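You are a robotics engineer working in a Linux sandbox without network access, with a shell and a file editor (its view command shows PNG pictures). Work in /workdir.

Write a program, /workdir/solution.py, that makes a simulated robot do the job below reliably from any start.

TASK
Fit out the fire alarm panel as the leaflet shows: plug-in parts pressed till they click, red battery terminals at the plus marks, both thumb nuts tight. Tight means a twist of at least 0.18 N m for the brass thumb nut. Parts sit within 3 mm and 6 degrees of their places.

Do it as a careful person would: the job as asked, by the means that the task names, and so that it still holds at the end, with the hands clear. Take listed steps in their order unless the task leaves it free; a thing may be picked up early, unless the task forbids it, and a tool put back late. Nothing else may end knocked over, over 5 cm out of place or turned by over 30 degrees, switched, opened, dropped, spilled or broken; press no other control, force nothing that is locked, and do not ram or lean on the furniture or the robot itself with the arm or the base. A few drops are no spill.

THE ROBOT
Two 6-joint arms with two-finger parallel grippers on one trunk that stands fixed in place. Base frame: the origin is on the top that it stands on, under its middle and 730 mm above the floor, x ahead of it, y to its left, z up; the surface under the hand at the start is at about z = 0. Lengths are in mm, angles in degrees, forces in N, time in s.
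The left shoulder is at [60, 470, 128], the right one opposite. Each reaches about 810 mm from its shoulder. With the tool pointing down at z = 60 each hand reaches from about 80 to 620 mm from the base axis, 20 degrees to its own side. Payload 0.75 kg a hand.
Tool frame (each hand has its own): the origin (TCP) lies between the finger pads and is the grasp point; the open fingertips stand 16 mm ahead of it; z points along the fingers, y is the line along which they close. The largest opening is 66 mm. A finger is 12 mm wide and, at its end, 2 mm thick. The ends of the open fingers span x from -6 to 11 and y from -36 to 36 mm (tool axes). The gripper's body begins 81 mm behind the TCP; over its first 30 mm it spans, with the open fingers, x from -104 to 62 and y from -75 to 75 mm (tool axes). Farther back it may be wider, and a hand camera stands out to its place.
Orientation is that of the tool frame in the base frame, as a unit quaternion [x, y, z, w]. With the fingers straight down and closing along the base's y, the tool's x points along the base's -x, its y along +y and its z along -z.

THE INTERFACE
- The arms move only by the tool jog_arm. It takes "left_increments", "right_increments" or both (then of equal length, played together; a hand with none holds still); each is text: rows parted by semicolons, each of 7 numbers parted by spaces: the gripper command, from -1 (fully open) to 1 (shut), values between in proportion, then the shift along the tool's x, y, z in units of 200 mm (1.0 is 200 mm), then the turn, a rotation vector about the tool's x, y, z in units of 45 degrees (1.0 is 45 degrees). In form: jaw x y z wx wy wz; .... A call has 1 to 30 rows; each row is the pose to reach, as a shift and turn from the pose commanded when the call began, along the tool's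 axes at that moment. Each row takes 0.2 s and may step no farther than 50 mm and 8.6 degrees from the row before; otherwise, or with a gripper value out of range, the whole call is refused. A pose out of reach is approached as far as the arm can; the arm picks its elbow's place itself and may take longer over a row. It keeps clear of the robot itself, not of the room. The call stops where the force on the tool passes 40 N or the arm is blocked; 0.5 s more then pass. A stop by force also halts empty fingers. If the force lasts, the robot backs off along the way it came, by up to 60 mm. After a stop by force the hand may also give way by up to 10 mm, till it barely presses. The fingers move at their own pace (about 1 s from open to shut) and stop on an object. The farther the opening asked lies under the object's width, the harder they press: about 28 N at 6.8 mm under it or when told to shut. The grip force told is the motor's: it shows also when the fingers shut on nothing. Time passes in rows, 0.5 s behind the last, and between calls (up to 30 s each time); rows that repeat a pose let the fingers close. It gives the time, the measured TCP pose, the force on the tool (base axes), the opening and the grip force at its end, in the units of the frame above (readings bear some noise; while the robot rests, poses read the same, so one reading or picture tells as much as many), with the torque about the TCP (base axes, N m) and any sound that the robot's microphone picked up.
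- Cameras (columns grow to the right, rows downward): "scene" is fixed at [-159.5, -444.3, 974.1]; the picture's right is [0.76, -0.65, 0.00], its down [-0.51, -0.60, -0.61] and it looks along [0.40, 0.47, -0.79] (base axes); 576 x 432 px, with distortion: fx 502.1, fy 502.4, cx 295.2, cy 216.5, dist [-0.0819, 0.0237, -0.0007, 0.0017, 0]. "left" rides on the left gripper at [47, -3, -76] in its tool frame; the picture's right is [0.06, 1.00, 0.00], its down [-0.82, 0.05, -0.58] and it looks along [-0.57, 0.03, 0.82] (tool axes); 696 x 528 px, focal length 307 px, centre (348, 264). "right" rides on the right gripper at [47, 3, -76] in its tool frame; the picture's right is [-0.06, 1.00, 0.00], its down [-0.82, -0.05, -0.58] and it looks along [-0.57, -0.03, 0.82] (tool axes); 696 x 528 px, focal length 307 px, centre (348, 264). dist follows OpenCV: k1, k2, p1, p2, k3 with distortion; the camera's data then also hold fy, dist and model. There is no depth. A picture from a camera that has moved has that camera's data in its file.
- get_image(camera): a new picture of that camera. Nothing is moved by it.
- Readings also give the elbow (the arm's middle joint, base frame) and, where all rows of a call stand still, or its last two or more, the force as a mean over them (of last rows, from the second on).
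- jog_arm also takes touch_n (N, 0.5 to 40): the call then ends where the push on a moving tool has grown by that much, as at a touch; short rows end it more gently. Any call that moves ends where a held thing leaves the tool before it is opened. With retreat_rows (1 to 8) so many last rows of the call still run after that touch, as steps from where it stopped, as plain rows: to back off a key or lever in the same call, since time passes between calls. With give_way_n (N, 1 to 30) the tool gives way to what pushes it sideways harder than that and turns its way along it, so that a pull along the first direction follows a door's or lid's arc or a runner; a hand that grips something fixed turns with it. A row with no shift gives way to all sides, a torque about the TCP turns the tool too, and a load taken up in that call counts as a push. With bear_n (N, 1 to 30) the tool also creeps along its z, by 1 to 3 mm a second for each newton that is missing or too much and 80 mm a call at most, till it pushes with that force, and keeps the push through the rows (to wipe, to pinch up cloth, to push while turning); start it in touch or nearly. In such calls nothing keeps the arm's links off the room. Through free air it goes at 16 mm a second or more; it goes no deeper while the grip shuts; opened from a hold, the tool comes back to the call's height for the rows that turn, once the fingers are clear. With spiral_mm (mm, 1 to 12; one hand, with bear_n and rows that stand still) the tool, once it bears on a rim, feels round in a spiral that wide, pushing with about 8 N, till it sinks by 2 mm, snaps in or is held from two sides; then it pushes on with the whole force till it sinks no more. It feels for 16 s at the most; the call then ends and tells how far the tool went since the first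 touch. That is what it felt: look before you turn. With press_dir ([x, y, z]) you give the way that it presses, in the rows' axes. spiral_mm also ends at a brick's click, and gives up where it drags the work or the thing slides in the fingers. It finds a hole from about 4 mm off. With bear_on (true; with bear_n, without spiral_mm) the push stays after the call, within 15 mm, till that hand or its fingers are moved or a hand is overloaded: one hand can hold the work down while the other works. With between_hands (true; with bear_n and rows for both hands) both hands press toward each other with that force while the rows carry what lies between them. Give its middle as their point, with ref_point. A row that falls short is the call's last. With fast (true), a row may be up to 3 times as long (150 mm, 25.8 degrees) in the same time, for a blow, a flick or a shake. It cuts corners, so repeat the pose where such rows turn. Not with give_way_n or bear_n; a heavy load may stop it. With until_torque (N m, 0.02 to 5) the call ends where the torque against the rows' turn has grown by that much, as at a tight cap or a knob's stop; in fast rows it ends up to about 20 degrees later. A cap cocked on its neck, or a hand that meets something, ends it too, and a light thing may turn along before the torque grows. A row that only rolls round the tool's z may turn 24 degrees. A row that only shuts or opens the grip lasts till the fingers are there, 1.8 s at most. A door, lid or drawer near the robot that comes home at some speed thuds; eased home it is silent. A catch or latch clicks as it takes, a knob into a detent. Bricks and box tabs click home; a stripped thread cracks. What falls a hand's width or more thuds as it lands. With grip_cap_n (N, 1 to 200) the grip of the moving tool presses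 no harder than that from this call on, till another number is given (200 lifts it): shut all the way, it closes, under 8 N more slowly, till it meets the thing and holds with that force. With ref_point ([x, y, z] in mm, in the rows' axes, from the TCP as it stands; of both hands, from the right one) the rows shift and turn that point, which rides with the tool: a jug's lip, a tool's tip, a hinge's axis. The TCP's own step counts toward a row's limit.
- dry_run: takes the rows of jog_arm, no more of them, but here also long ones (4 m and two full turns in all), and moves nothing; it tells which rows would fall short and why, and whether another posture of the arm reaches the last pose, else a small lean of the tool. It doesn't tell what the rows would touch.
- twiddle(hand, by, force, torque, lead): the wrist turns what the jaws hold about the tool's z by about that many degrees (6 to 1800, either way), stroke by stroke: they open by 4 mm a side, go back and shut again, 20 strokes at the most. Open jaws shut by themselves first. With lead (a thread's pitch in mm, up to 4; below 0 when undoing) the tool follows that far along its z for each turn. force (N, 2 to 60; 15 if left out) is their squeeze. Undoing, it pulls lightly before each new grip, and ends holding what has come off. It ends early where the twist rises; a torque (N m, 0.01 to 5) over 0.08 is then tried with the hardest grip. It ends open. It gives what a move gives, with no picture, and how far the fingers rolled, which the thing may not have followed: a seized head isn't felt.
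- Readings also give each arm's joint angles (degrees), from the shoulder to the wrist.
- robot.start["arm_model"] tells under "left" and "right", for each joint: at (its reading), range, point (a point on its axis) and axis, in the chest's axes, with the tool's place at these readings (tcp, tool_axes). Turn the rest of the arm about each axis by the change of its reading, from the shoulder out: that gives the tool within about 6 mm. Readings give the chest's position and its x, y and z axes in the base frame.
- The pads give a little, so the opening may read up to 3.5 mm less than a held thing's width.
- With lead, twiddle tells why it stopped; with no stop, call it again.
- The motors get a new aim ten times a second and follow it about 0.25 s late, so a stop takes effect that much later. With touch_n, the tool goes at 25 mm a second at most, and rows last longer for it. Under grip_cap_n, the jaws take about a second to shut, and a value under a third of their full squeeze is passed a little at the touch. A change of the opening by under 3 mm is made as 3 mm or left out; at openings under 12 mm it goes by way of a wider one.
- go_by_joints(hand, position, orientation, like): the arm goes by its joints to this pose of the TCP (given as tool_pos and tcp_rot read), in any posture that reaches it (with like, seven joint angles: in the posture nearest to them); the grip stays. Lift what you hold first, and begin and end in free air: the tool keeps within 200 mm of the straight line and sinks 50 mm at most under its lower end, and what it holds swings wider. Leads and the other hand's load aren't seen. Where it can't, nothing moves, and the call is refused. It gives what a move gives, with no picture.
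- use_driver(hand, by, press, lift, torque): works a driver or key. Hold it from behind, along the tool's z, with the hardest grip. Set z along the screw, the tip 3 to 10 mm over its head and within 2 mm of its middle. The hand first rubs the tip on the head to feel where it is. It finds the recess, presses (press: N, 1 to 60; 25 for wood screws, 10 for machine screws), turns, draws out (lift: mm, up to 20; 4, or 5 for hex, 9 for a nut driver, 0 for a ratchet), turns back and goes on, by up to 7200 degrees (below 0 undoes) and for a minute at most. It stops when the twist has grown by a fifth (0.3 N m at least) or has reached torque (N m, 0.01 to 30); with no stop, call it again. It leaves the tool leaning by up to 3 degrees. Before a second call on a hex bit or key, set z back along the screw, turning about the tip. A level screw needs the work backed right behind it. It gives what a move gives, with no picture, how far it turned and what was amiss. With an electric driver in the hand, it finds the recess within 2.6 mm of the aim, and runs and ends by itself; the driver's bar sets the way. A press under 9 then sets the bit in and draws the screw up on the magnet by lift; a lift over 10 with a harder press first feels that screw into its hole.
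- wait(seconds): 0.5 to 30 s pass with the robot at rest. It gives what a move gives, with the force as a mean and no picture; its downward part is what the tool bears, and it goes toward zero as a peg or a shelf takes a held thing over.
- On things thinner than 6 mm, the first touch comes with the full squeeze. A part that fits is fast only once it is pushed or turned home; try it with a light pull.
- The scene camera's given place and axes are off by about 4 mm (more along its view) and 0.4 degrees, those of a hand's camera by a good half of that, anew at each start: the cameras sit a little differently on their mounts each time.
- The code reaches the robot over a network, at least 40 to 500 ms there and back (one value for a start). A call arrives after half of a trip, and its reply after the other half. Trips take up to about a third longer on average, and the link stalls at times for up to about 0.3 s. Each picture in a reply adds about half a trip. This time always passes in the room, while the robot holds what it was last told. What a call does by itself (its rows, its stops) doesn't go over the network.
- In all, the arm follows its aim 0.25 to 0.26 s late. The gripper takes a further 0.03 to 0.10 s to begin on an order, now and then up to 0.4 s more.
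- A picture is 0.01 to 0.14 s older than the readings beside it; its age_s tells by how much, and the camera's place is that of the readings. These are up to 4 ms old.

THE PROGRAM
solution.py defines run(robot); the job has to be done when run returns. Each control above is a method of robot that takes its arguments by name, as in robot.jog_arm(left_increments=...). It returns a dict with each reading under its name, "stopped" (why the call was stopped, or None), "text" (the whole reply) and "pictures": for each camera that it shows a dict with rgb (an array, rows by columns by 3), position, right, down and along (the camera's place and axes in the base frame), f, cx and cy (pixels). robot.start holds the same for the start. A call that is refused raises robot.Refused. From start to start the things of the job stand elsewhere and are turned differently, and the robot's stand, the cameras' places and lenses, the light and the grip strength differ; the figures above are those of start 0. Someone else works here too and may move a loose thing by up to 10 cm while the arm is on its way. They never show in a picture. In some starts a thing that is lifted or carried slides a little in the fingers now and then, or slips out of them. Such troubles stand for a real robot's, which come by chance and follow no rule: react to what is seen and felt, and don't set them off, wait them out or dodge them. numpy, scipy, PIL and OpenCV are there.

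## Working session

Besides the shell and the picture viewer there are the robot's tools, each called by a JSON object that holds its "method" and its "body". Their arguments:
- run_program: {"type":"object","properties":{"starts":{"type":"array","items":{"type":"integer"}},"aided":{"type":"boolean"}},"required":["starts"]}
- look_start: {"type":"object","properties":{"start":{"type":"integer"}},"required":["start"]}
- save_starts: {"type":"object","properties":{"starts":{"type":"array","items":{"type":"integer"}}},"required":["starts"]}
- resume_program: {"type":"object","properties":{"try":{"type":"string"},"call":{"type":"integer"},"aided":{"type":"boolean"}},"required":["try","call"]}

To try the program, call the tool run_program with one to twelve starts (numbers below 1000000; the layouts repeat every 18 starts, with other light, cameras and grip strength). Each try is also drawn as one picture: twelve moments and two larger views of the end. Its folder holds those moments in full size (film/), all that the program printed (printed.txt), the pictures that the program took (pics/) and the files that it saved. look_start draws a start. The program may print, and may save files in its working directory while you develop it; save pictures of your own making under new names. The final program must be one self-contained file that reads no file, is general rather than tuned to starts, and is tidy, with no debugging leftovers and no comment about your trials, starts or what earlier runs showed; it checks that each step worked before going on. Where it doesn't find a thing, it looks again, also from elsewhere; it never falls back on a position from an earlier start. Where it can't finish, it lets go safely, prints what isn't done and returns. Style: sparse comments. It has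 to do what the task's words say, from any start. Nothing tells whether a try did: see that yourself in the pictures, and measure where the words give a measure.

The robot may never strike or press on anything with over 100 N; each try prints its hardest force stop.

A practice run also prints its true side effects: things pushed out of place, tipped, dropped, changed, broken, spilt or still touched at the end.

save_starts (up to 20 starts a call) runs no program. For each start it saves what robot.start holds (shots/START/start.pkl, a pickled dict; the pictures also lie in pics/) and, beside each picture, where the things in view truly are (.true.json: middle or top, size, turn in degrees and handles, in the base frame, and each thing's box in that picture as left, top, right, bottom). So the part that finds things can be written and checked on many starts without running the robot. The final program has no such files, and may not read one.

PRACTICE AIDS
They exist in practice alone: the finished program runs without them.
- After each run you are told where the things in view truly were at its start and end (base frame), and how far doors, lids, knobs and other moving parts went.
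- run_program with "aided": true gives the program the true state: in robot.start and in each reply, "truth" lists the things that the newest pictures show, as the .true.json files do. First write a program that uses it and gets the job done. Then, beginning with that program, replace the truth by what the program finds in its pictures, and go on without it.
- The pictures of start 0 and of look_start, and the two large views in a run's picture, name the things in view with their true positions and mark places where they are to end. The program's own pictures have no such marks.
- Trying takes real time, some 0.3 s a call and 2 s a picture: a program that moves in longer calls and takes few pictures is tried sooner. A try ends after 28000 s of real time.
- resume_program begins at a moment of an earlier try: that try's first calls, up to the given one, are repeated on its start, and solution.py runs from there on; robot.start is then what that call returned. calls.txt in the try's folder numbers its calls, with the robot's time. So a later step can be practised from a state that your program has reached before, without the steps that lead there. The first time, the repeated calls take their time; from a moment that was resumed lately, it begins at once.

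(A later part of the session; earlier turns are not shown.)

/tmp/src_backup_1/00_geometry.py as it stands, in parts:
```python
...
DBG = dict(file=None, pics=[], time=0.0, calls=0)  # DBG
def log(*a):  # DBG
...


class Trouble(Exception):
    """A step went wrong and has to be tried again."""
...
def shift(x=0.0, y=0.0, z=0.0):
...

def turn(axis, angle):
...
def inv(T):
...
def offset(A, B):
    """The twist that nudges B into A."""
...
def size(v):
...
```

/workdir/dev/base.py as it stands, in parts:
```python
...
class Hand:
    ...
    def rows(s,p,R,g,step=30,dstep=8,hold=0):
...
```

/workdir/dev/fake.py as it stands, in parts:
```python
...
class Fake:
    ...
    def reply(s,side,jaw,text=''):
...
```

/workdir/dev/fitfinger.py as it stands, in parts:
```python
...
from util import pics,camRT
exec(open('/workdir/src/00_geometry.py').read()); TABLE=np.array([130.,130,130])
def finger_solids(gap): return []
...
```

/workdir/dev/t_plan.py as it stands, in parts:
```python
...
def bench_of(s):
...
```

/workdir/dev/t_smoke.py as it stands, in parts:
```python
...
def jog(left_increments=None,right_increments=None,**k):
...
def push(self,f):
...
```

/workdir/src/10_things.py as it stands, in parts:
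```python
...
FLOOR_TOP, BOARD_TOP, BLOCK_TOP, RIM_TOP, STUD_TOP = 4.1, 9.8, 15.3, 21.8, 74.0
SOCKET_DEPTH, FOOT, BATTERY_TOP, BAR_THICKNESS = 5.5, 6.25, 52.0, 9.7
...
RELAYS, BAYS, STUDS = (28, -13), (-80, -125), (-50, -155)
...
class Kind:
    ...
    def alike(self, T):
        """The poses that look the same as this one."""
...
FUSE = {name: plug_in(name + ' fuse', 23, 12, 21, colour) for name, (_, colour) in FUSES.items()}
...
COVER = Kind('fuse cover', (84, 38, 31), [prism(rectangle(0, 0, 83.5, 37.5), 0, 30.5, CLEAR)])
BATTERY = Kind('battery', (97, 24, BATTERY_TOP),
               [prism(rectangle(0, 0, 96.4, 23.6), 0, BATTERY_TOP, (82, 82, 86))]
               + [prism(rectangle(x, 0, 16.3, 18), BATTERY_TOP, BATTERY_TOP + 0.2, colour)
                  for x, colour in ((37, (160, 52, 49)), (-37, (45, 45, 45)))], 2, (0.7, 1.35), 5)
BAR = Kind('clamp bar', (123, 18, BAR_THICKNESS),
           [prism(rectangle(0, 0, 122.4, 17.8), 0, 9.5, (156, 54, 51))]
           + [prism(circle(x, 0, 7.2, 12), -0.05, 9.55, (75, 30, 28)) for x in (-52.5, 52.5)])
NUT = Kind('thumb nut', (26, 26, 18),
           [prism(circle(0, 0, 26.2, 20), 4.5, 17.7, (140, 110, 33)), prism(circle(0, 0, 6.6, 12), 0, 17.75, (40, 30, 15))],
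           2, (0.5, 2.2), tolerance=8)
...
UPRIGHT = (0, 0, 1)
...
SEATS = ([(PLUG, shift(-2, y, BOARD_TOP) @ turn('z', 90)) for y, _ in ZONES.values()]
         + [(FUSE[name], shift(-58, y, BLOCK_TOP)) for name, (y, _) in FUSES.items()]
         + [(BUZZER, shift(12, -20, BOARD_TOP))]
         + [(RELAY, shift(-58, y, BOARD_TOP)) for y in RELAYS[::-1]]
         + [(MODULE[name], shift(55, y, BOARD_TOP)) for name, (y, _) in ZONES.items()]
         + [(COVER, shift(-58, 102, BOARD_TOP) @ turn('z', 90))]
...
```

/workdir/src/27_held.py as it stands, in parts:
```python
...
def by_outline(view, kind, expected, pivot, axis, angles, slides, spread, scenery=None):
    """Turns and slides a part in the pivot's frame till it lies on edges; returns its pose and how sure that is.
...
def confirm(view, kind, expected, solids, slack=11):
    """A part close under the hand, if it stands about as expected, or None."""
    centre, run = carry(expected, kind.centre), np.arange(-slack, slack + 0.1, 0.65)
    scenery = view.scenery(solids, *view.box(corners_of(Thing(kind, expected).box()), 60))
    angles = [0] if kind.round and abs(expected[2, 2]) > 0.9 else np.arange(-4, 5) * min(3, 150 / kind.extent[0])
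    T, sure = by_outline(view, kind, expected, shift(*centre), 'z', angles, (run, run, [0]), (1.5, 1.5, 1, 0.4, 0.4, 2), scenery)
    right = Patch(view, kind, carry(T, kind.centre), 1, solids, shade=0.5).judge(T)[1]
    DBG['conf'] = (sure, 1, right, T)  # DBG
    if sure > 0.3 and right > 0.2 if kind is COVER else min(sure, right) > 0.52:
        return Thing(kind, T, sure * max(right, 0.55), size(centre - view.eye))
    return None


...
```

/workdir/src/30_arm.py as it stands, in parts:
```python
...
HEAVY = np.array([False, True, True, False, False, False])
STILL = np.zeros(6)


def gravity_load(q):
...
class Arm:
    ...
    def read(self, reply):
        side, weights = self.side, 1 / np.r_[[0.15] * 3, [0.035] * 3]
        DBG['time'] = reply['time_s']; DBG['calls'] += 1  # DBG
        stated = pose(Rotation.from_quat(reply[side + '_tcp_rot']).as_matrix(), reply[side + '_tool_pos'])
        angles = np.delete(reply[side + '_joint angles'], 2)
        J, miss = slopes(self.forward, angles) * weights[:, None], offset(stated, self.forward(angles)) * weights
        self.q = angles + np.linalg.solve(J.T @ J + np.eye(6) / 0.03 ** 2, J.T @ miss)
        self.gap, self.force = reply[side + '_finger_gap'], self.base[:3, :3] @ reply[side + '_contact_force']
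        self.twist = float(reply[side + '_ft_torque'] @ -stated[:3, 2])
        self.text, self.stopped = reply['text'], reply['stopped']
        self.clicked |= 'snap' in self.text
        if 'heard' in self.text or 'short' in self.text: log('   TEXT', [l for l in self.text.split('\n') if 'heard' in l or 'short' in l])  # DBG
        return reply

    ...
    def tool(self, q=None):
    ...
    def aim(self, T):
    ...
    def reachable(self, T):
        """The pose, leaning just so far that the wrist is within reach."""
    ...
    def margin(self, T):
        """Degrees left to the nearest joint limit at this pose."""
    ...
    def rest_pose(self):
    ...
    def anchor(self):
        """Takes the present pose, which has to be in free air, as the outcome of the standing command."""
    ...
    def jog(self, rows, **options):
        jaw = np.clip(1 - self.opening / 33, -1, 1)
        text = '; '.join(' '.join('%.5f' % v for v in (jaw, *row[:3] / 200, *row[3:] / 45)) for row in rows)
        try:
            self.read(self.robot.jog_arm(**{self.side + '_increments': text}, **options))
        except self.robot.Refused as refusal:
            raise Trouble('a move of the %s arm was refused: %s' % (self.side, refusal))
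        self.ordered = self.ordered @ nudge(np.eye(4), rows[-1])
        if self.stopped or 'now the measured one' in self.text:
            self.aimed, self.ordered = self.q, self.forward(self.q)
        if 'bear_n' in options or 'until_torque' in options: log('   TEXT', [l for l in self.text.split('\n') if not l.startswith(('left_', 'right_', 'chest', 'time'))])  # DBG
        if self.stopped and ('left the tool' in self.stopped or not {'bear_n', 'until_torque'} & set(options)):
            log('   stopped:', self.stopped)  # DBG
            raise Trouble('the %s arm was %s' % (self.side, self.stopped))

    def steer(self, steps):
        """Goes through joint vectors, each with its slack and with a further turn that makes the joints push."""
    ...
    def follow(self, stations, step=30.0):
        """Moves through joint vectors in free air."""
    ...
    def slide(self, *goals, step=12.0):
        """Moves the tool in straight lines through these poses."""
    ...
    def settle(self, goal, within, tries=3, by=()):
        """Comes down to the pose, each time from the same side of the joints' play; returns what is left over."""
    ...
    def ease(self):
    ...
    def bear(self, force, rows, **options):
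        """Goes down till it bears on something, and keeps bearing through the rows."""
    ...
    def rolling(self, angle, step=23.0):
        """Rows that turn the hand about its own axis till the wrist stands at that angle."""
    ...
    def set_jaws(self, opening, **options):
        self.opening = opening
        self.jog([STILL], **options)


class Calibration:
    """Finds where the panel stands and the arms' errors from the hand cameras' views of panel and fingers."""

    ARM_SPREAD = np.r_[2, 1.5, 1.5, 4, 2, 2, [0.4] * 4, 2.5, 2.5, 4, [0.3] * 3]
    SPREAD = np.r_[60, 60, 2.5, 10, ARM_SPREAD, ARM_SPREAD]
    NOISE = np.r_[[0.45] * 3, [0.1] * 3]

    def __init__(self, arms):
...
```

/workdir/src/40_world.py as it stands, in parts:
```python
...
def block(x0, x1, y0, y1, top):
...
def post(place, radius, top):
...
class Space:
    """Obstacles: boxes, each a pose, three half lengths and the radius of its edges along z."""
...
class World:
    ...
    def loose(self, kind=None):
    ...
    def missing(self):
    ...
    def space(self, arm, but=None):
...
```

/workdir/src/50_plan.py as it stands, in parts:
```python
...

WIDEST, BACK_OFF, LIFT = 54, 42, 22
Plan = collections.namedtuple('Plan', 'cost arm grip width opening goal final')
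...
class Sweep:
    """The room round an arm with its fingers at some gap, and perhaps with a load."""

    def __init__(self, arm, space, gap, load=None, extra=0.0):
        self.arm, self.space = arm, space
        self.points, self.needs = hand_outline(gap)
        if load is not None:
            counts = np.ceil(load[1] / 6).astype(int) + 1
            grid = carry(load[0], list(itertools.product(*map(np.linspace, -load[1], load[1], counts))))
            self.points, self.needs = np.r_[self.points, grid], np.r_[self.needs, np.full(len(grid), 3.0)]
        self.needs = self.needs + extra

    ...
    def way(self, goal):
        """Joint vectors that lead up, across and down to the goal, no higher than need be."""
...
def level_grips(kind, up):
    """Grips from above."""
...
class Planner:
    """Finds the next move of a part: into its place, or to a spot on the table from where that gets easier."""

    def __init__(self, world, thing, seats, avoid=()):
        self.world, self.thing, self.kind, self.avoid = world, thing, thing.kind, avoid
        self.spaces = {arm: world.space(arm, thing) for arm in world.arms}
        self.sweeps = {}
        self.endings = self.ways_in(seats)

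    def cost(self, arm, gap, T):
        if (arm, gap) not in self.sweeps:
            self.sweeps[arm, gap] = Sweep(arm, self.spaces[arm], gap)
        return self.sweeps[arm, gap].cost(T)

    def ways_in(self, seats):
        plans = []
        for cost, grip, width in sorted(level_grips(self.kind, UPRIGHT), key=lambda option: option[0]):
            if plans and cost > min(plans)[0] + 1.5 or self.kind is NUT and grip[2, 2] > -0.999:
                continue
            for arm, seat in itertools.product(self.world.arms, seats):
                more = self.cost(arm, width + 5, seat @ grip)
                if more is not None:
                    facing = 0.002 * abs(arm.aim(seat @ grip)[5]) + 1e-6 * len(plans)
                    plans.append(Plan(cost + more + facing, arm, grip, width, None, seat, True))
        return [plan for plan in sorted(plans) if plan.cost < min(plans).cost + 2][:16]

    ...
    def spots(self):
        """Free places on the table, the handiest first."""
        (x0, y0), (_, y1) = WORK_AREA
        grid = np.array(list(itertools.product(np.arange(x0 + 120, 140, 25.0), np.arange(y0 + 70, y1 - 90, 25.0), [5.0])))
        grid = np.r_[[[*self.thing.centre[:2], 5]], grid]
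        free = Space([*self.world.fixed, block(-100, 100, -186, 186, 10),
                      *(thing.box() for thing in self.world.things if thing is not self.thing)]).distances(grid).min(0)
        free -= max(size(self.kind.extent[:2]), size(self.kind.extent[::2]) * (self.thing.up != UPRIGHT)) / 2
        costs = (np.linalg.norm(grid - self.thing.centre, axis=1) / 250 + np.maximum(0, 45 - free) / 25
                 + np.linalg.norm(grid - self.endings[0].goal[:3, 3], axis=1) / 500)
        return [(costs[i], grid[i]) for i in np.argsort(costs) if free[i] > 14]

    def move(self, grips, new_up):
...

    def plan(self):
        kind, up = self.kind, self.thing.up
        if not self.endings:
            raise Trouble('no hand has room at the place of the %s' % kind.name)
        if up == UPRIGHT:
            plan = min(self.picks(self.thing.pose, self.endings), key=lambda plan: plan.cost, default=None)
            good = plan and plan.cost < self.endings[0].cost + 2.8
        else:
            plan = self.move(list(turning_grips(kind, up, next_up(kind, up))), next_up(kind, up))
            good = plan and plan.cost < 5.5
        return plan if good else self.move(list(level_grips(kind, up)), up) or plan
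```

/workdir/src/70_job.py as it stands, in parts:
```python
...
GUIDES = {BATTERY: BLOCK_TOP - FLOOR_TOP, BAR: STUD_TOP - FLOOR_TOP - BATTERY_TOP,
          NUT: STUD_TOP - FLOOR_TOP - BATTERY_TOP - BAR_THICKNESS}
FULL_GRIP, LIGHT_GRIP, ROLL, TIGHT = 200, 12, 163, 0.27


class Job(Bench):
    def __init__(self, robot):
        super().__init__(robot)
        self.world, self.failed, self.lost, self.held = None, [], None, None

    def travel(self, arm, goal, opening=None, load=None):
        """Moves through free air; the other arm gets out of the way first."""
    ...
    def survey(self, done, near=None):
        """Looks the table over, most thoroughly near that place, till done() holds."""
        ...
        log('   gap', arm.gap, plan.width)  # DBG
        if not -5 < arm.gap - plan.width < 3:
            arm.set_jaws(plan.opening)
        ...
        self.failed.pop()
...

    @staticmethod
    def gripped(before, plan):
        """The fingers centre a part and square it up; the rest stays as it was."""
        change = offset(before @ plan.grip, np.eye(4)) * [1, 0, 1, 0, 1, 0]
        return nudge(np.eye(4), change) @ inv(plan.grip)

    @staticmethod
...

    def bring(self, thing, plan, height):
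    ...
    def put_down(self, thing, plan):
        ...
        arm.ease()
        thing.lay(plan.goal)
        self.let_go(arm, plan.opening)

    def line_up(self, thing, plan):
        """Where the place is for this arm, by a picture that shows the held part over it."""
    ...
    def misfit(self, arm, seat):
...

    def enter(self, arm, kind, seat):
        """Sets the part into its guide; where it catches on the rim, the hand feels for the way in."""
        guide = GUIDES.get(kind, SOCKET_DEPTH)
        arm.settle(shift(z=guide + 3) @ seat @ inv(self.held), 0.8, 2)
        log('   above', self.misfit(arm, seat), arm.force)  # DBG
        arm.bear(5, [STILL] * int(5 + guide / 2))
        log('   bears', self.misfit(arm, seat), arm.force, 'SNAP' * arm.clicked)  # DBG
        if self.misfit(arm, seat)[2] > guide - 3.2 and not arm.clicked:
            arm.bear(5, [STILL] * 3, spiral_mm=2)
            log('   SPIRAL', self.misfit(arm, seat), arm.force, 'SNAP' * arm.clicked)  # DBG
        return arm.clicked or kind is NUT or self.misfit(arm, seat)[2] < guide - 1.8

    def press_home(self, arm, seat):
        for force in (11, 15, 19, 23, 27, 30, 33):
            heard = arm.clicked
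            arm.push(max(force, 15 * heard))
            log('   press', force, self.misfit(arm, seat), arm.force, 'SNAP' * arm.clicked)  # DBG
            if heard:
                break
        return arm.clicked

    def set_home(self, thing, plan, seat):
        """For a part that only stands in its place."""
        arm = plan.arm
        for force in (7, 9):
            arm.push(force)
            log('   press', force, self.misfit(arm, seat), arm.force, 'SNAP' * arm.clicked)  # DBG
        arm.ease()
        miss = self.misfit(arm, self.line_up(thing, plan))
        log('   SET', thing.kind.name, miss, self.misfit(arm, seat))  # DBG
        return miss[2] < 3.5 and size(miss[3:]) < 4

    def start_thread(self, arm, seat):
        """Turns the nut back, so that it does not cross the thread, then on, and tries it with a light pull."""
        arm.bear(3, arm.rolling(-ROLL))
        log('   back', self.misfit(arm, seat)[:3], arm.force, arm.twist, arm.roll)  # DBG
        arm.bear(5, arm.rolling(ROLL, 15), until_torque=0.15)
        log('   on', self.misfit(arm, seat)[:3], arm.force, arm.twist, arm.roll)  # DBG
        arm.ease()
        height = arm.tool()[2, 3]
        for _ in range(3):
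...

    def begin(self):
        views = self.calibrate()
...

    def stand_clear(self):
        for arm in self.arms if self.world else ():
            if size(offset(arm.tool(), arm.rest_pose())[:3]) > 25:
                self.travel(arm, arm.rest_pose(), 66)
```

```bash
cd /workdir; cp -r src old/src_014; awk '/PLAN fuse cover/{n++} n>=2' runs/014_start6/log.txt | grep -v "TEXT \[\"\|settle" | cut -c1-160 | tail -22; python3 - <<'E'
import re
p='/workdir/src/70_job.py'; s=open(p).read()
a=s.index('    def enter(self'); b=s.index('    def begin(self)')
new='''    def enter(self, arm, kind, seat):
        """Sets the part into its guide; where it catches on the rim, the hand feels for the way in."""
        guide, drop = GUIDES.get(kind, SOCKET_DEPTH), 1.8 if kind is NUT else 3.2
        arm.settle(shift(z=guide + 3) @ seat @ inv(self.held), 0.8, 2)
        log('   above', self.misfit(arm, seat), arm.force)  # DBG
        arm.bear(5, [STILL] * int(5 + guide / 2))
        log('   bears', self.misfit(arm, seat), arm.force, 'SNAP' * arm.clicked)  # DBG
        if self.misfit(arm, seat)[2] > guide - drop and not arm.clicked:
            arm.bear(5, [STILL] * 3, spiral_mm=2)
            log('   SPIRAL', self.misfit(arm, seat), arm.force, 'SNAP' * arm.clicked)  # DBG
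        return arm.clicked or self.misfit(arm, seat)[2] < guide - 0.56 * drop

    def press_home(self, arm, seat):
        for force in (11, 15, 19, 23, 27, 30, 33):
            heard = arm.clicked
            arm.push(max(force, 15 * heard))
            log('   press', force, self.misfit(arm, seat), arm.force, 'SNAP' * arm.clicked)  # DBG
            if heard:
                break
        return arm.clicked

    def set_home(self, thing, plan, seat):
        """For a part that only stands in its place."""
        arm = plan.arm
        for force in (7, 9):
            arm.push(force)
            log('   press', force, self.misfit(arm, seat), arm.force, 'SNAP' * arm.clicked)  # DBG
        arm.ease()
        miss = self.misfit(arm, self.line_up(thing, plan))
        log('   SET', thing.kind.name, miss, self.misfit(arm, seat))  # DBG
        return miss[2] < 3.5 and size(miss[3:]) < 4

    def make_fast(self, thing, plan, seat):
        if thing.kind in (BATTERY, BAR):
            return self.set_home(thing, plan, seat)
        if thing.kind is not NUT:
            return self.press_home(plan.arm, seat)
        plan.arm.ease()
        nut = Nut(thing, plan, shift(*self.misfit(plan.arm, seat)[:2] / 2) @ seat)
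        if nut.start():
            self.nuts.append(nut)
        return nut in self.nuts

    def install(self, thing, plan):
        arm, kind = plan.arm, thing.kind
        high = 13 + (BLOCK_TOP + FUSE['brown'].extent[2] - BOARD_TOP if kind is COVER else GUIDES.get(kind, SOCKET_DEPTH))
        self.bring(thing, plan, high)
        for _ in range(4):
            seat = self.line_up(thing, plan)
            goal = seat @ inv(self.held)
            room = Sweep(arm, self.world.space(arm, thing), plan.width).room(arm.aim(shift(z=1.5) @ plan.goal @ inv(self.held)))
            if arm.margin(goal) < -4 or size(offset(arm.reachable(goal), goal)) > 2.5 or room < 0.4:
                log('   sits', arm.margin(goal), offset(arm.reachable(goal), goal), room)  # DBG
                raise Trouble('the %s sits badly in the fingers' % kind.name)
            if self.enter(arm, kind, seat) and self.make_fast(thing, plan, seat):
                break
            log('   AGAIN', kind.name)  # DBG
            arm.ease()
            arm.slide(shift(z=high - self.misfit(arm, seat)[2]) @ arm.tool())
            arm.follow([arm.aim(arm.reachable(shift(z=high) @ goal))])
        else:
            raise Trouble('the %s does not go into its place' % kind.name)
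        thing.pose, thing.fitted = plan.goal, True
        if kind is not NUT:
            arm.ease()
            arm.let_go(plan.width + (6 if kind.foot else 9))

    def recover(self, thing, plan, before):
        """Frees the hand after a mishap; a part that it still holds goes back to where it was."""
        arm = plan.arm
        if arm.clicked:
            thing.pose, thing.fitted = plan.goal, True
        for _ in range(4):
            try:
                if arm.holds(plan.width) and not thing.fitted:
                    arm.ease()
                    arm.slide(shift(z=LIFT) @ arm.tool())
                    return self.put_down(thing, plan._replace(goal=before))
                if arm.opening == 0 and not thing.fitted:
                    self.world.things = [other for other in self.world.things if other is not thing]
                    self.lost = arm.tool()[:3, 3] * [1, 1, 0]
                    log('LOST', thing.kind.name, arm.tool()[:3, 3], arm.force)  # DBG
                elif arm.opening == 0:
                    arm.set_jaws(plan.width + 6)
                if arm.tool()[2, 3] < STUD_TOP + 40:
                    arm.slide(arm.tool() @ shift(z=-BACK_OFF))
                arm.opening = plan.opening
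                return None
            except Trouble as trouble:
                log('TROUBLE in recover', trouble)  # DBG
        raise Trouble('the %s hand does not get free' % arm.side)

    def choose(self, kind, seat):
        """The next part to move and the plan for it: one of this kind, or else a neighbour that is in its way."""
        world = self.world
        things = sorted(world.loose(kind), key=lambda thing: size(thing.centre - seat[:3, 3]) - 500 * (thing.up == UPRIGHT))
        for care, thing in itertools.product((1, 0.6), things):
            plan = Planner(world, thing, seat, self.failed, care).plan()
            if plan:
                return thing, plan
        place = things[0].centre
        for other in sorted(world.loose(), key=lambda other: size(other.centre - place)):
            if other.kind is not kind and size(other.centre - place) < 75 + other.kind.extent[0] / 2:
                plan = Planner(world, other, dict(SEATS)[other.kind], self.failed, 0.8).clear_away(place)
                if plan:
                    return other, plan
        raise Trouble('no hand can take the %s where it lies' % kind.name)

    def fit(self, kind, seat):
        for _ in range(14):
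            if not self.world.loose(kind) or self.lost is not None:
                self.survey(lambda: kind not in self.world.missing(), self.lost)
                self.lost = None
            if not self.world.loose(kind):
                raise Trouble('the %s was not found' % kind.name)
            thing, plan = self.choose(kind, seat)
            before, plan.arm.clicked = thing.pose, False
            log('PLAN', thing.kind.name, plan.arm.side, 'cost %.1f' % plan.cost, plan.width, plan.opening, thing.centre, thing.up, '->', plan.goal[:3, 3], plan.final, plan.arm.aim(thing.pose @ plan.grip).round(), plan.arm.aim(plan.goal @ plan.grip).round())  # DBG
            try:
                self.take(thing, plan)
                (self.install if plan.final else self.put_down)(thing, plan)
            except Trouble as trouble:
                log('TROUBLE', trouble)  # DBG
                self.recover(thing, plan, before)
            if thing.fitted:
                return self.run_down(self.nuts[-1]) if kind is NUT else None
        raise Trouble('the %s could not be fitted' % kind.name)

    def run_down(self, nut):
        """The first nut stops just short of the bar, or it would lever the bar's other end off its stud."""
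        arm, turns = nut.plan.arm, FREE_TURNS if len(self.nuts) < len(STUDS) else 2 * FREE_TURNS
        for _ in range(3):
            nut.run(turns)
            self.held = inv(arm.tool()) @ shift(z=1) @ nut.seat
            height = self.misfit(arm, self.line_up(nut.thing, nut.plan))[2]
            log('   NUTSEEN', height, nut.turns)  # DBG
            if height < 2.6:
                return nut.let_go()
            turns = nut.turns + (height - 1) / PITCH
        raise Trouble('the thumb nut does not go down its stud')

    def tighten(self):
        """Tightens the nuts in turn, till one is found still tight after the other's turn."""
        for visit in range(8):
            nut = self.nuts[visit % len(self.nuts)]
            self.travel(nut.plan.arm, nut.grip(-100) @ shift(z=-BACK_OFF), nut.opening)
            turned = nut.tighten()
            nut.let_go()
            if visit >= len(self.nuts) and turned < 30:
                return
        raise Trouble('the thumb nuts do not stay tight')

'''
s=s[:a]+new+s[b:]
s=s.replace("FULL_GRIP, LIGHT_GRIP, ROLL, TIGHT = 200, 12, 163, 0.27\n","")
s=s.replace("self.world, self.failed, self.lost, self.held = None, [], None, None","self.world, self.lost, self.held = None, None, None\n        self.failed, self.nuts = [], []")
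s=s.replace('''    @staticmethod
    def let_go(arm, opening):
        arm.set_jaws(opening)
        arm.slide(arm.tool(arm.aimed) @ shift(z=-BACK_OFF))

''','')
s=s.replace("self.let_go(arm, plan.opening)","arm.let_go(plan.opening)")
s=s[:s.index('    def stand_clear')]+'''    def stand_clear(self):
        """Sets down whatever is still held, and takes both hands away."""
        for arm in sorted(self.arms, key=lambda arm: arm.tool()[2, 3]) if self.world else ():
            for _ in range(3):
                try:
                    if arm.holds(11):
                        arm.bear(3, [STILL] * 25)
                        arm.let_go(arm.gap + 10)
                    if size(offset(arm.tool(), arm.rest_pose())[:3]) > 25:
                        self.travel(arm, arm.rest_pose(), 66)
                    break
                except Trouble as trouble:
                    print(trouble)


def run(robot):
    job = Job(robot)
    steps = [('find the panel and its parts', job.begin)]
    steps += [('fit the ' + kind.name, functools.partial(job.fit, kind, seat)) for kind, seat in SEATS]
    steps += [('tighten the thumb nuts', job.tighten)]
    try:
        while steps:
            steps[0][1]()
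            steps.pop(0)
        print('The panel is fitted out.')
    except Trouble as trouble:
        print('Stopped because %s. Not done: %s.' % (trouble, '; '.join(name for name, _ in steps)))
    job.stand_clear()
'''
open(p,'w').write(s)

open('/workdir/src/65_nut.py','w').write('''# ---------------------------------------------------------------- the thumb nuts

PITCH, FREE_TURNS, ROLL = 1.0, 4.5, 163
TIGHT = 0.27  # N m as read, which includes the wrist's own friction


class Nut:
    """A thumb nut on its stud, which the wrist turns stroke by stroke."""

    def __init__(self, thing, plan, seat):
        self.thing, self.plan, self.seat, self.arm = thing, plan, seat, plan.arm
        self.opening, self.turns = plan.width + 14, 0.0
        self.q = self.arm.aim(shift(z=2) @ seat @ plan.grip)

    def grip(self, roll):
        return self.arm.tool(np.r_[self.q[:5], self.arm.sign * roll])

    def take(self, roll, squeeze):
        arm, goal = self.arm, self.grip(roll)
        arm.opening = self.opening
        arm.jog([STILL, *arm.rolling(roll)])
        arm.anchor()
        miss = offset(goal, arm.tool())
        log('   rolled back', miss[:3], arm.force)  # DBG
        if size(miss[:3] * [1, 1, 0.55]) > 2:
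            miss = arm.settle(goal, 1.8)
            arm.steer([(arm.aimed, np.zeros(6), 0)])
        arm.set_jaws(0, grip_cap_n=squeeze)
        log('   regrip', miss[:3], offset(goal, arm.tool())[:3], arm.gap, arm.force, '%.3f' % arm.twist, DBG['grip'])  # DBG
        if abs(arm.gap - self.plan.width + 1) > 3:
            raise Trouble('the fingers have missed the thumb nut')

    def stroke(self, rows, bear=None, **options):
        """Returns whether the twist has risen."""
        arm, start = self.arm, self.arm.roll
        arm.bear(bear, rows, **options) if bear else arm.jog(rows, **options)
        self.turns += (arm.roll - start) / 360
        log('   STROKE', '%.1f %.2f %.3f' % (arm.roll - start, self.turns, arm.twist), offset(self.grip(arm.roll), arm.tool())[:3], arm.gap, arm.force, arm.stopped)  # DBG
        return 'torque' in (arm.stopped or '')

    def let_go(self):
        self.arm.set_jaws(self.opening)
        self.arm.anchor()
        self.arm.slide(self.arm.tool() @ shift(z=-BACK_OFF))

    def start(self):
        """Turns it on under a light push; a light pull then tells whether the thread has caught."""
        arm = self.arm
        for _ in range(3):
            try:
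                self.stroke(arm.rolling(ROLL, 15), 4, until_torque=0.15)
                arm.ease()
                height = arm.tool()[2, 3]
                for _ in range(3):
                    arm.push(-7)
                    log('   pull', arm.tool()[2, 3] - height, arm.force)  # DBG
                risen = arm.tool()[2, 3] - height
                arm.ease()
                return risen < 3
            except Trouble as trouble:
                log('TROUBLE', trouble)  # DBG
                self.take(-ROLL, FULL_GRIP)
        raise Trouble('the thumb nut does not catch its thread')

    def run(self, turns):
        """Runs it down with a light grip, till it has made so many turns in all or is twice felt to bear."""
        arm, felt = self.arm, 0
        for _ in range(16):
            if felt > 1 or self.turns > turns - 0.08:
                return
            try:
                self.take(-ROLL, LIGHT_GRIP)
                start = self.turns
                rises = self.stroke(arm.rolling(min(ROLL, arm.roll + 360 * (turns - start))), until_torque=0.1)
                felt = rises + felt * (rises and self.turns - start < 0.15)
                arm.ease()
            except Trouble as trouble:
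                log('TROUBLE', trouble)  # DBG
                self.let_go()
        raise Trouble('the thumb nut cannot be run down')

    def tighten(self):
        """Turns it with a firm grip till the twist is well over the measure; returns the degrees that this took."""
        arm, start = self.arm, self.turns
        for slips in range(7):
            try:
                self.take(-100, FULL_GRIP)
                if not self.stroke(arm.rolling(45, 5), until_torque=0.17):
                    continue
                arm.ease()
                place, twists = arm.tool()[:2, 3], [0]
                while len(twists) < 40 and size(arm.tool()[:2, 3] - place) < 3.5:
                    self.stroke([np.r_[STILL[:5], 2.5]] * 3)
                    twists.append(arm.twist)
                    if np.mean(twists[-2:]) > max(TIGHT - 0.01 * slips, 0.23):
                        print('Thumb nut tightened with %.2f N m.' % np.mean(twists[-2:]))
                        return 360 * (self.turns - start)
            except Trouble as trouble:
                log('TROUBLE', trouble)  # DBG
                self.let_go()
        raise Trouble('a thumb nut does not get tight')


''')

p='/workdir/src/30_arm.py'; s=open(p).read()
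s=s.replace("STILL = np.zeros(6)\n","STILL = np.zeros(6)\nFULL_GRIP, LIGHT_GRIP, BACK_OFF, LIFT = 200, 12, 42, 22\n")
s=s.replace('''        self.jog([STILL], **options)

''','''        self.jog([STILL], **options)

    def holds(self, width):
        return self.opening == 0 and self.gap > width - 5

    def let_go(self, opening):
        self.set_jaws(opening)
        self.slide(self.tool(self.aimed) @ shift(z=-BACK_OFF))

''')
s=s.replace("DBG['calls'] += 1  # DBG\n        stated","DBG['calls'] += 1; DBG['grip'] = reply[side + '_gripper_force']  # DBG\n        stated")
s=s.replace("        if 'bear_n' in options or 'until_torque' in options: log('   TEXT', [l for l in self.text.split('\\n') if not l.startswith(('left_', 'right_', 'chest', 'time'))])  # DBG\n","        if 'spiral_mm' in options: log('   TEXT', [l for l in self.text.split('\\n') if not l.startswith(('left_', 'right_', 'chest', 'time', 'stops so')) and 'joints allow' not in l])  # DBG\n        if DBG['time'] > DBG.get('limit', 1e9): raise SystemExit('time limit')  # DBG\n")
open(p,'w').write(s)

p='/workdir/src/50_plan.py'; s=open(p).read()
s=s.replace("WIDEST, BACK_OFF, LIFT = 54, 42, 22","WIDEST = 54")
s=s.replace("def __init__(self, arm, space, gap, load=None, extra=0.0):","def __init__(self, arm, space, gap, load=None, extra=0.0, care=1.0):")
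s=s.replace("self.needs = self.needs + extra","self.needs = care * self.needs + extra")
s=s.replace('''    def __init__(self, world, thing, seats, avoid=()):
        self.world, self.thing, self.kind, self.avoid = world, thing, thing.kind, avoid
        self.spaces = {arm: world.space(arm, thing) for arm in world.arms}
        self.sweeps = {}
        self.endings = self.ways_in(seats)
''','''    def __init__(self, world, thing, seat, avoid=(), care=1.0):
        self.world, self.thing, self.kind, self.avoid, self.care = world, thing, thing.kind, avoid, care
        self.spaces = {arm: world.space(arm, thing) for arm in world.arms}
        self.sweeps, self.reserved = {}, []
        self.endings = self.ways_in(self.kind.alike(seat))
''')
s=s.replace("Sweep(arm, self.spaces[arm], gap)\n","Sweep(arm, self.spaces[arm], gap, care=self.care)\n")
s=s.replace("facing = 0.002 * abs(arm.aim(seat @ grip)[5]) + 1e-6 * len(plans)","facing = 0.002 * abs(arm.sign * arm.aim(seat @ grip)[5] + 140 * (self.kind is NUT)) + 1e-6 * len(plans)")
s=s.replace("free = Space([*self.world.fixed, block(-100, 100, -186, 186, 10),","free = Space([*self.world.fixed, *self.reserved, block(-100, 100, -186, 186, 10),")
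s=s.replace('''    def plan(self):
        kind, up = self.kind, self.thing.up
        if not self.endings:
            raise Trouble('no hand has room at the place of the %s' % kind.name)
''','''    def clear_away(self, place):
        """A move that takes the part well away from that place."""
        self.reserved = [post(place, 80, 10)]
        return self.move(list(level_grips(self.kind, self.thing.up)), self.thing.up) if self.endings else None

    def plan(self):
        kind, up = self.kind, self.thing.up
        if not self.endings:
            return None
''')
open(p,'w').write(s)

p='/workdir/src/27_held.py'; s=open(p).read()
s=s.replace('''    T, sure = by_outline(view, kind, expected, shift(*centre), 'z', angles, (run, run, [0]), (1.5, 1.5, 1, 0.4, 0.4, 2), scenery)
''','''    T, sure = max((by_outline(view, kind, shift(z=z) @ expected, shift(*centre), 'z', angles, (run, run, [0]),
                              (1.5, 1.5, 1, 0.4, 0.4, 2), scenery) for z in ((0, 3.2) if kind is COVER else (0,))),
                  key=lambda found: found[1])
''')
s=s.replace("if sure > 0.3 and right > 0.2 if kind is COVER else","if sure * (right + 0.3) > 0.16 if kind is COVER else")
open(p,'w').write(s)
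E
head -20 src/00_geometry.py; cat dev/build.sh; cat dev/t_smoke.py; cat dev/t_plan.py
```

```text
564/212    way 0 0 1.0
573/215    hover 49 0.30 [ 2.28 -0.3  -0.92  0.32  0.09 -0.39]
573/215    missed clamp bar [-242.39 -287.51    4.85] [0.97 0.87 0.33 0.  ]
577/217    at grip [ 0.35  1.28 -2.92  0.22 -0.05  0.17] [ 0.72 -1.19  1.2 ]
578/218    gap 36.7 38.0
580/219    way 0 0 1.0
585/221    in hand 50 0.91 [-0.79  0.08 -0.28  0.15 -0.12 -0.12] 0.93
585/221    panel 50 left 0.72 723 doubt 0.7 tool [-0.05  0.3  -0.31 -0.16  0.01 -0.01]
589/223    above [ 1.31 -0.4  10.43 -0.32 -0.05 -0.26] [-0.4  -0.21  1.2 ]
591/224    bears [ 1.26  0.17  5.42 -0.34 -0.01  0.09] [ 0.41 -0.79  1.7 ] 
609/225    SPIRAL [-0.04  0.23  1.7   1.29  0.35 -0.63] [0.46 2.01 5.7 ] 
610/226    COVERPRESS 8 [-0.35 -0.05  1.44  1.3   0.35 -0.53] [-0.39 -0.31  7.9 ] 
611/227    COVERPRESS 14 [-0.36 -0.13  1.16  1.3   0.4  -0.38] [-2.16  3.06 17.2 ] 
612/228    TEXT ['heard: snap']
612/228    COVERPRESS 20 [-0.3   0.46 -0.05  1.47  0.53 -0.45] [ 3.54 -1.94 15.9 ] SNAP
614/229    COVERPRESS 26 [-0.17  0.38  0.05  1.42  0.5  -0.4 ] [ 1.33 -1.38 23.6 ] SNAP
616/230    press 7 [-0.11  0.4   0.    1.46  0.47 -0.47] [-2.72  1.05  8.2 ] SNAP
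616/231    press 9 [-0.1   0.45  0.05  1.46  0.46 -0.47] [-0.1  0.1  7.2] SNAP
618/233    in hand 51 0.88 [ 0.36  0.45  0.27 -0.58 -0.09 -0.32] 0.97
618/233    panel 51 left 0.71 635 doubt 0.7 tool [-0.05  0.46 -0.42 -0.18  0.05  0.02]
618/233    SET fuse cover [ 0.22  0.98 -0.39  1.32 -0.04 -0.12] [ 0.25  0.73 -0.27  1.34 -0.09 -0.14]
623/236    way 0 0 1.0
"""Fits out the fire alarm panel. Lengths in mm, angles in degrees, poses as 4x4 matrices."""
import collections
import copy
import itertools
import os, pickle  # DBG

import cv2
import numpy as np
from scipy.spatial.transform import Rotation

np.set_printoptions(suppress=True, linewidth=200, precision=2)  # DBG
DBG = dict(file=None, pics=[], time=0.0, calls=0)  # DBG
def log(*a):  # DBG
    if DBG['file']: print('%.0f/%d' % (DBG['time'], DBG['calls']), *a, file=DBG['file'], flush=True)  # DBG


class Trouble(Exception):
    """A step went wrong and has to be tried again."""


#!/bin/bash
# build.sh main.py  -> solution.py with debug lines
cat /workdir/src/*.py $1 > /workdir/solution.py; python3 -m py_compile /workdir/solution.py
import sys; sys.path.insert(0,'/workdir/dev')
from fake import *
s=int(sys.argv[1]); j,r=fake_job(S.Lab if hasattr(S,'Lab') else S.Job,s); j.probe=True
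S.DBG['file']=sys.stdout if 'v' in sys.argv else None
class V: index=0; gap=66
S.Arm.look=lambda self: V()
S.recognise=lambda view,thing,solids: Thing(thing.kind,thing.pose)
S.World.take_in=lambda *a: None
S.Job.see_grip=lambda *a: None
S.Job.line_up=lambda self,thing,plan: plan.goal
tk=S.Job.take
def take(self,thing,plan): r.width=plan.width; tk(self,thing,plan)
S.Job.take=take
jg=r.jog_arm
def jog(left_increments=None,right_increments=None,**k):
    side='left' if left_increments else 'right'; t=left_increments or right_increments
    rows=np.array([x.split() for x in t.split(';')],float); assert len(rows)<=30,len(rows)
    if np.abs(rows[:,1:6]).max()==0 and rows[:,6].any():
        assert np.abs(np.diff(np.r_[0,rows[:,6]*45])).max()<24
        r.T[side]=r.T[side]@turn('z',rows[-1,6]*45 if k.get('until_torque',0)<.2 else 5); r.t+=.2*len(rows)+.8; o=r.reply(side,rows[-1,0]); o['stopped']='torque' if 'until_torque' in k and 'bear_n' not in k else None; return o
    if 'bear_n' in k: r.T[side]=r.T[side]@shift(z=8 if len(rows)<10 else 14 if len(rows)<12 else 20)
    o=jg(left_increments,right_increments)
    if 'bear_n' not in k and len(rows)<8 and 0: pass
    o['text']='snap' if len(rows)<9 else ''; return o
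r.jog_arm=jog
S.Job.start_thread=(lambda f: lambda self,a,s: f(self,a,s) or True)(S.Job.start_thread)
ph=S.Arm.push
def push(self,f):
    T=r.T[self.side]; ph(self,f); r.T[self.side]=T; self.read(r.reply(self.side,1,'snap')); self.ordered=T
S.Arm.push=push
for kind,seat in [SEATS[i] for i in (0,7,14,15,17,18,19)]:
    j.fit(kind,seat); print(kind.name,r.t,r.n)
j.stand_clear()
import sys,time; sys.path.insert(0,'/workdir/dev')
from t_world import *
def bench_of(s):
    D=load(s); r=type('R',(),{})(); r.start=pickle.load(open(f'/workdir/shots/{s}/start.pkl','rb')); b=S.Bench(r)
    b.calibration.values=D['cal'].copy(); b.calibration.values[2]-=1.1; b.calibration.publish()
    W=pickle.load(open(f'/tmp/world{s}.pkl','rb')); L=W['leaflet'] if s!=17 else shift(115,50)
    w=World(b.arms,L); w.things=[Thing(KINDS[k],T) for k,T in W['things'] if not (abs(T[0,3])<30 and abs(T[1,3])<185)]
    for a in b.arms: a.q=a.aim(a.rest_pose())
    return b,w
if __name__=='__main__':
  verbose='v' in sys.argv
  for s in [int(a) for a in sys.argv[1:] if a!='v']:
    b,w=bench_of(s); n=0; t0=time.time(); worst=0
    for kind,seat in SEATS:
        L=w.loose(kind)
        if not L: continue
        t=min(L,key=lambda t:size(t.centre-seat[:3,3]))
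        for k in range(6):
            t1=time.time()
            try: p=Planner(w,t,kind.alike(seat)).plan()
            except Trouble as e: print(s,'TROUBLE',e,t.centre); w.things.remove(t); break
            n+=1; a=p.arm; P=t.pose@p.grip; G=p.goal@p.grip; worst=max(worst,time.time()-t1)
            if verbose: print('%-18s %-5s cost %.1f w %d/%d'%(kind.name,a.side,p.cost,p.width,p.opening),t.centre.round(),t.up,'->',p.goal[:3,3].round(),'tilt %.0f %.0f'%tuple(np.degrees(np.arccos(np.clip([-P[2,2],-G[2,2]],-1,1)))),a.aim(P).round(),a.aim(G).round(),'%.1fs'%(time.time()-t1))
            try:
                for o in b.arms:
                    if o is not a: o.q=o.aim(o.rest_pose())
                Sweep(a,w.space(a),p.opening,None,5).way(P@shift(z=-BACK_OFF)); a.q=a.aim(shift(z=LIFT)@P)
                Sweep(a,w.space(a,t),p.width,Thing(kind,inv(p.grip)).box(),5).way(shift(z=LIFT)@G); a.q=a.aim(G@shift(z=-BACK_OFF))
            except Trouble as e: print(s,'WAY',kind.name,e)
            t.pose=p.goal
            if p.final: t.fitted=True; break
        else: print(s,'LOOP',kind.name)
    print(s,n,'moves %.0f s worst %.0f'%(time.time()-t0,worst),flush=True)
```

```bash
cd /workdir; export OMP_NUM_THREADS=1 OPENBLAS_NUM_THREADS=1; python3 - <<'E'
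p='/workdir/src/00_geometry.py'; s=open(p).read()
s=s.replace("import copy\n","import copy\nimport functools\n"); open(p,'w').write(s)
p='/workdir/src/65_nut.py'; s=open(p).read()
s=s.replace("for slips in range(7):","for attempt in range(12):").replace("max(TIGHT - 0.01 * slips, 0.23)","max(TIGHT - 0.007 * attempt, 0.23)")
open(p,'w').write(s)
p='/workdir/dev/t_plan.py'; s=open(p).read()
s=s.replace("Planner(w,t,kind.alike(seat))","Planner(w,t,seat)"); open(p,'w').write(s)
p='/workdir/dev/t_smoke.py'; s=open(p).read()
s=s.replace("S.Job.start_thread=(lambda f: lambda self,a,s: f(self,a,s) or True)(S.Job.start_thread)\n","")
s=s.replace("r.T[side]=r.T[side]@turn('z',rows[-1,6]*45 if k.get('until_torque',0)<.2 else 5)","stop='until_torque' in k and 'bear_n' not in k and (k['until_torque']>.15 or len(j.nuts)>1 and j.nuts[1].turns>5); r.T[side]=r.T[side]@turn('z',rows[-1,6]*45 if not stop else 5)")
s=s.replace("o['stopped']='torque' if 'until_torque' in k and 'bear_n' not in k else None; return o","o['stopped']='torque' if stop else None; o[side+'_ft_torque']=np.array([0,0,.3]); return o")
s=s.replace("j.stand_clear()","j.tighten(); print(r.t,r.n); j.stand_clear()")
open(p,'w').write(s)
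E
cat > dev/main_lab.py <<'E'


whole = run
def run(robot):
    DBG['file']=open('log.txt','w'); DBG['limit']=LIMIT
    try:
        import traceback
        SEATS[:]=SEATS[FIRST:]
        whole(robot)
    except BaseException: log(traceback.format_exc()); print(traceback.format_exc()[-300:])
    finally:
        print('time %.0f'%DBG['time'])
        DBG.pop('file').close(); DBG['file']=None; DBG.pop('last',None); pickle.dump(DBG,open('dbg.pkl','wb'))
FIRST,LIMIT=15,1000
E
dev/build.sh dev/main_lab.py; grep -n "gripper_force" dev/fake.py || sed -n 1,40p dev/fake.py
```

```text
# ideal kinematic stand-in for code-path smoke tests (no pictures)
import sys; sys.path.insert(0,'/workdir/dev')
from t_plan import *
class Fake:
    class Refused(Exception): pass
    def __init__(s,start): s.start=start; s.r=dict(start); s.t=0; s.width=0; s.n=0; s.T={}
    def bind(s,arms):
        s.arms={a.side:a for a in arms}
        for a in arms: a.q=a.aim(a.rest_pose()); a.anchor(); s.T[a.side]=a.forward(a.q); a.robot=s
    def reply(s,side,jaw,text=''):
        a=s.arms[side]; T=s.T[side]; s.n+=1
        s.r.update({side+'_tool_pos':list(T[:3,3]),side+'_tcp_rot':list(Rotation.from_matrix(T[:3,:3]).as_quat()),side+'_joint angles':list(np.insert(a.inverse(T),2,0)),side+'_finger_gap':max(33*(1-jaw),s.width-1),'time_s':s.t,'text':text})
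        return dict(s.r)
    def jog_arm(s,left_increments=None,right_increments=None,**k):
        side='left' if left_increments else 'right'; rows=np.array([r.split() for r in (left_increments or right_increments).split(';')],float)
        assert len(rows)<=30; P=[np.eye(4)]+[nudge(np.eye(4),np.r_[r[1:4]*200,r[4:]*45]) for r in rows]
        for a,b in zip(P,P[1:]): d=offset(b,a); assert size(d[:3])<50 and size(d[3:])<8.6,d
        s.T[side]=s.T[side]@P[-1]; s.t+=0.2*len(rows)+0.8
        return s.reply(side,rows[-1,0])
    def twiddle(s,hand,**k): return s.reply(hand,0,'tight')
def fake_job(cls,s):
    b,w=bench_of(s); r=Fake(b.robot.start); j=cls(r); j.calibration.values=b.calibration.values; j.calibration.publish(); r.bind(j.arms)
    w.arms=j.arms; j.world=w; S.Arm.command=lambda self,q,slack: self.forward(q)
    return j,r
```

```bash
cd /workdir; export OMP_NUM_THREADS=1 OPENBLAS_NUM_THREADS=1; python3 dev/t_smoke.py 9 v 2>&1 | tail -32 | cut -c1-170; cat > /tmp/nutq.py <<'E'
import sys; sys.path.insert(0,'/workdir/dev')
from t_plan import *
for s in range(18):
    b,w=bench_of(s); out=[]
    for kind,seat in SEATS[15:18]:
        L=w.loose(kind)
        if L: L[0].pose=seat; L[0].fitted=True
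    for kind,seat in SEATS[18:]:
        t=w.loose(kind)[0]; P=Planner(w,t,seat); e=P.endings[0]; out+=[e.arm.side,'%.1f'%e.cost,e.arm.aim(e.goal@e.grip).round()]
    print(s,*out,flush=True)
E
python3 /tmp/nutq.py
```

```text
427/223    STROKE 5.0 5.37 0.300 [-0.1  -0.05 -1.2 ] 25.0 [-0.41  0.69  1.  ] torque
430/226    rolled back [-0.1  -0.05 -1.2 ] [-0.41  0.69  1.  ]
431/227    regrip [-0.1  -0.05 -1.2 ] [-0.1  -0.05 -1.2 ] 25.0 [-0.41  0.69  1.  ] -0.029 0.1
434/228    STROKE 5.0 5.39 0.300 [-0.1  -0.05 -1.2 ] 25.0 [-0.41  0.69  1.  ] torque
435/230    NUTSEEN 0.9999999999999858 5.385789027777777
thumb nut 437.99999999999994 228
438/232    way 0 0 1.0
442/234    rolled back [  0.   0. -42.] [-0.41  0.69  1.  ]
444/235       settle [-0.  0. -0.  0.  0.  0.]
446/237    regrip [-0.  0. -0.] [ 0.  0. -0.] 25.0 [-0.41  0.69  1.  ] -0.030 0.1
453/238    STROKE 5.0 4.44 0.300 [ 0.  0. -0.] 25.0 [-0.41  0.69  1.  ] torque
455/241    STROKE 2.5 4.45 0.300 [ 0.  0. -0.] 25.0 [-0.41  0.69  1.  ] None
457/242    STROKE 2.5 4.46 0.300 [ 0.  0. -0.] 25.0 [-0.41  0.69  1.  ] None
Thumb nut tightened with 0.30 N m.
459/244    way 0 0 1.0
463/246    rolled back [  0.   0. -42.] [-0.41  0.69  1.  ]
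465/247       settle [ 0. -0.  0.  0. -0. -0.]
467/249    regrip [ 0. -0.  0.] [ 0.  0. -0.] 25.0 [-0.41  0.69  1.  ] -0.029 0.1
474/250    STROKE 5.0 5.40 0.300 [ 0.  0. -0.] 25.0 [-0.41  0.69  1.  ] torque
476/253    STROKE 2.5 5.41 0.300 [ 0.  0. -0.] 25.0 [-0.41  0.69  1.  ] None
477/254    STROKE 2.5 5.41 0.300 [ 0.  0. -0.] 25.0 [-0.41  0.69  1.  ] None
Thumb nut tightened with 0.30 N m.
480/256    way 0 0 1.0
484/258    rolled back [  0.   0. -42.] [-0.41  0.69  1.  ]
486/259       settle [ 0. -0. -0.  0. -0. -0.]
488/261    regrip [ 0. -0. -0.] [ 0.  0. -0.] 25.0 [-0.41  0.69  1.  ] -0.030 0.1
494/262    STROKE 5.0 4.47 0.300 [ 0.  0. -0.] 25.0 [-0.41  0.69  1.  ] torque
497/265    STROKE 2.5 4.48 0.300 [ 0.  0. -0.] 25.0 [-0.41  0.69  1.  ] None
498/266    STROKE 2.5 4.49 0.300 [ 0.  0. -0.] 25.0 [-0.41  0.69  1.  ] None
Thumb nut tightened with 0.30 N m.
500.79999999999984 264
501/268    way 0 0 1.0
0 right 0.1 [  54.   53.   32.    3.   96. -126.] right 0.0 [  47.   30.   74.    3.   77. -133.]
1 right 0.0 [  51.   38.   59.    3.   82. -131.] right 0.0 [  43.   22.   86.    3.   71. -140.]
2 right 0.0 [  52.   39.   58.    0.   83. -129.] right 0.0 [  44.   23.   85.    0.   72. -137.]
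3 right 0.0 [  54.   39.   58.   -4.   81. -153.] right 0.0 [  46.   22.   86.   -4.   70. -132.]
4 right 0.0 [  52.   38.   59.    1.   81. -131.] right 0.0 [  44.   22.   87.    1.   69. -139.]
5 right 0.0 [  52.   40.   56.   -1.   85. -130.] right 0.0 [  44.   24.   85.   -1.   73. -138.]
6 left 0.0 [ 53.  25.  82.  -1.  75. 140.] left 0.0 [ 59.  46.  46.  -1.  90. 147.]Traceback (most recent call last):
  File "/tmp/nutq.py", line 9, in <module>
    t=w.loose(kind)[0]; P=Planner(w,t,seat); e=P.endings[0]; out+=[e.arm.side,'%.1f'%e.cost,e.arm.aim(e.goal@e.grip).round()]
      ~~~~~~~~~~~~~^^^
IndexError: list index out of range
```

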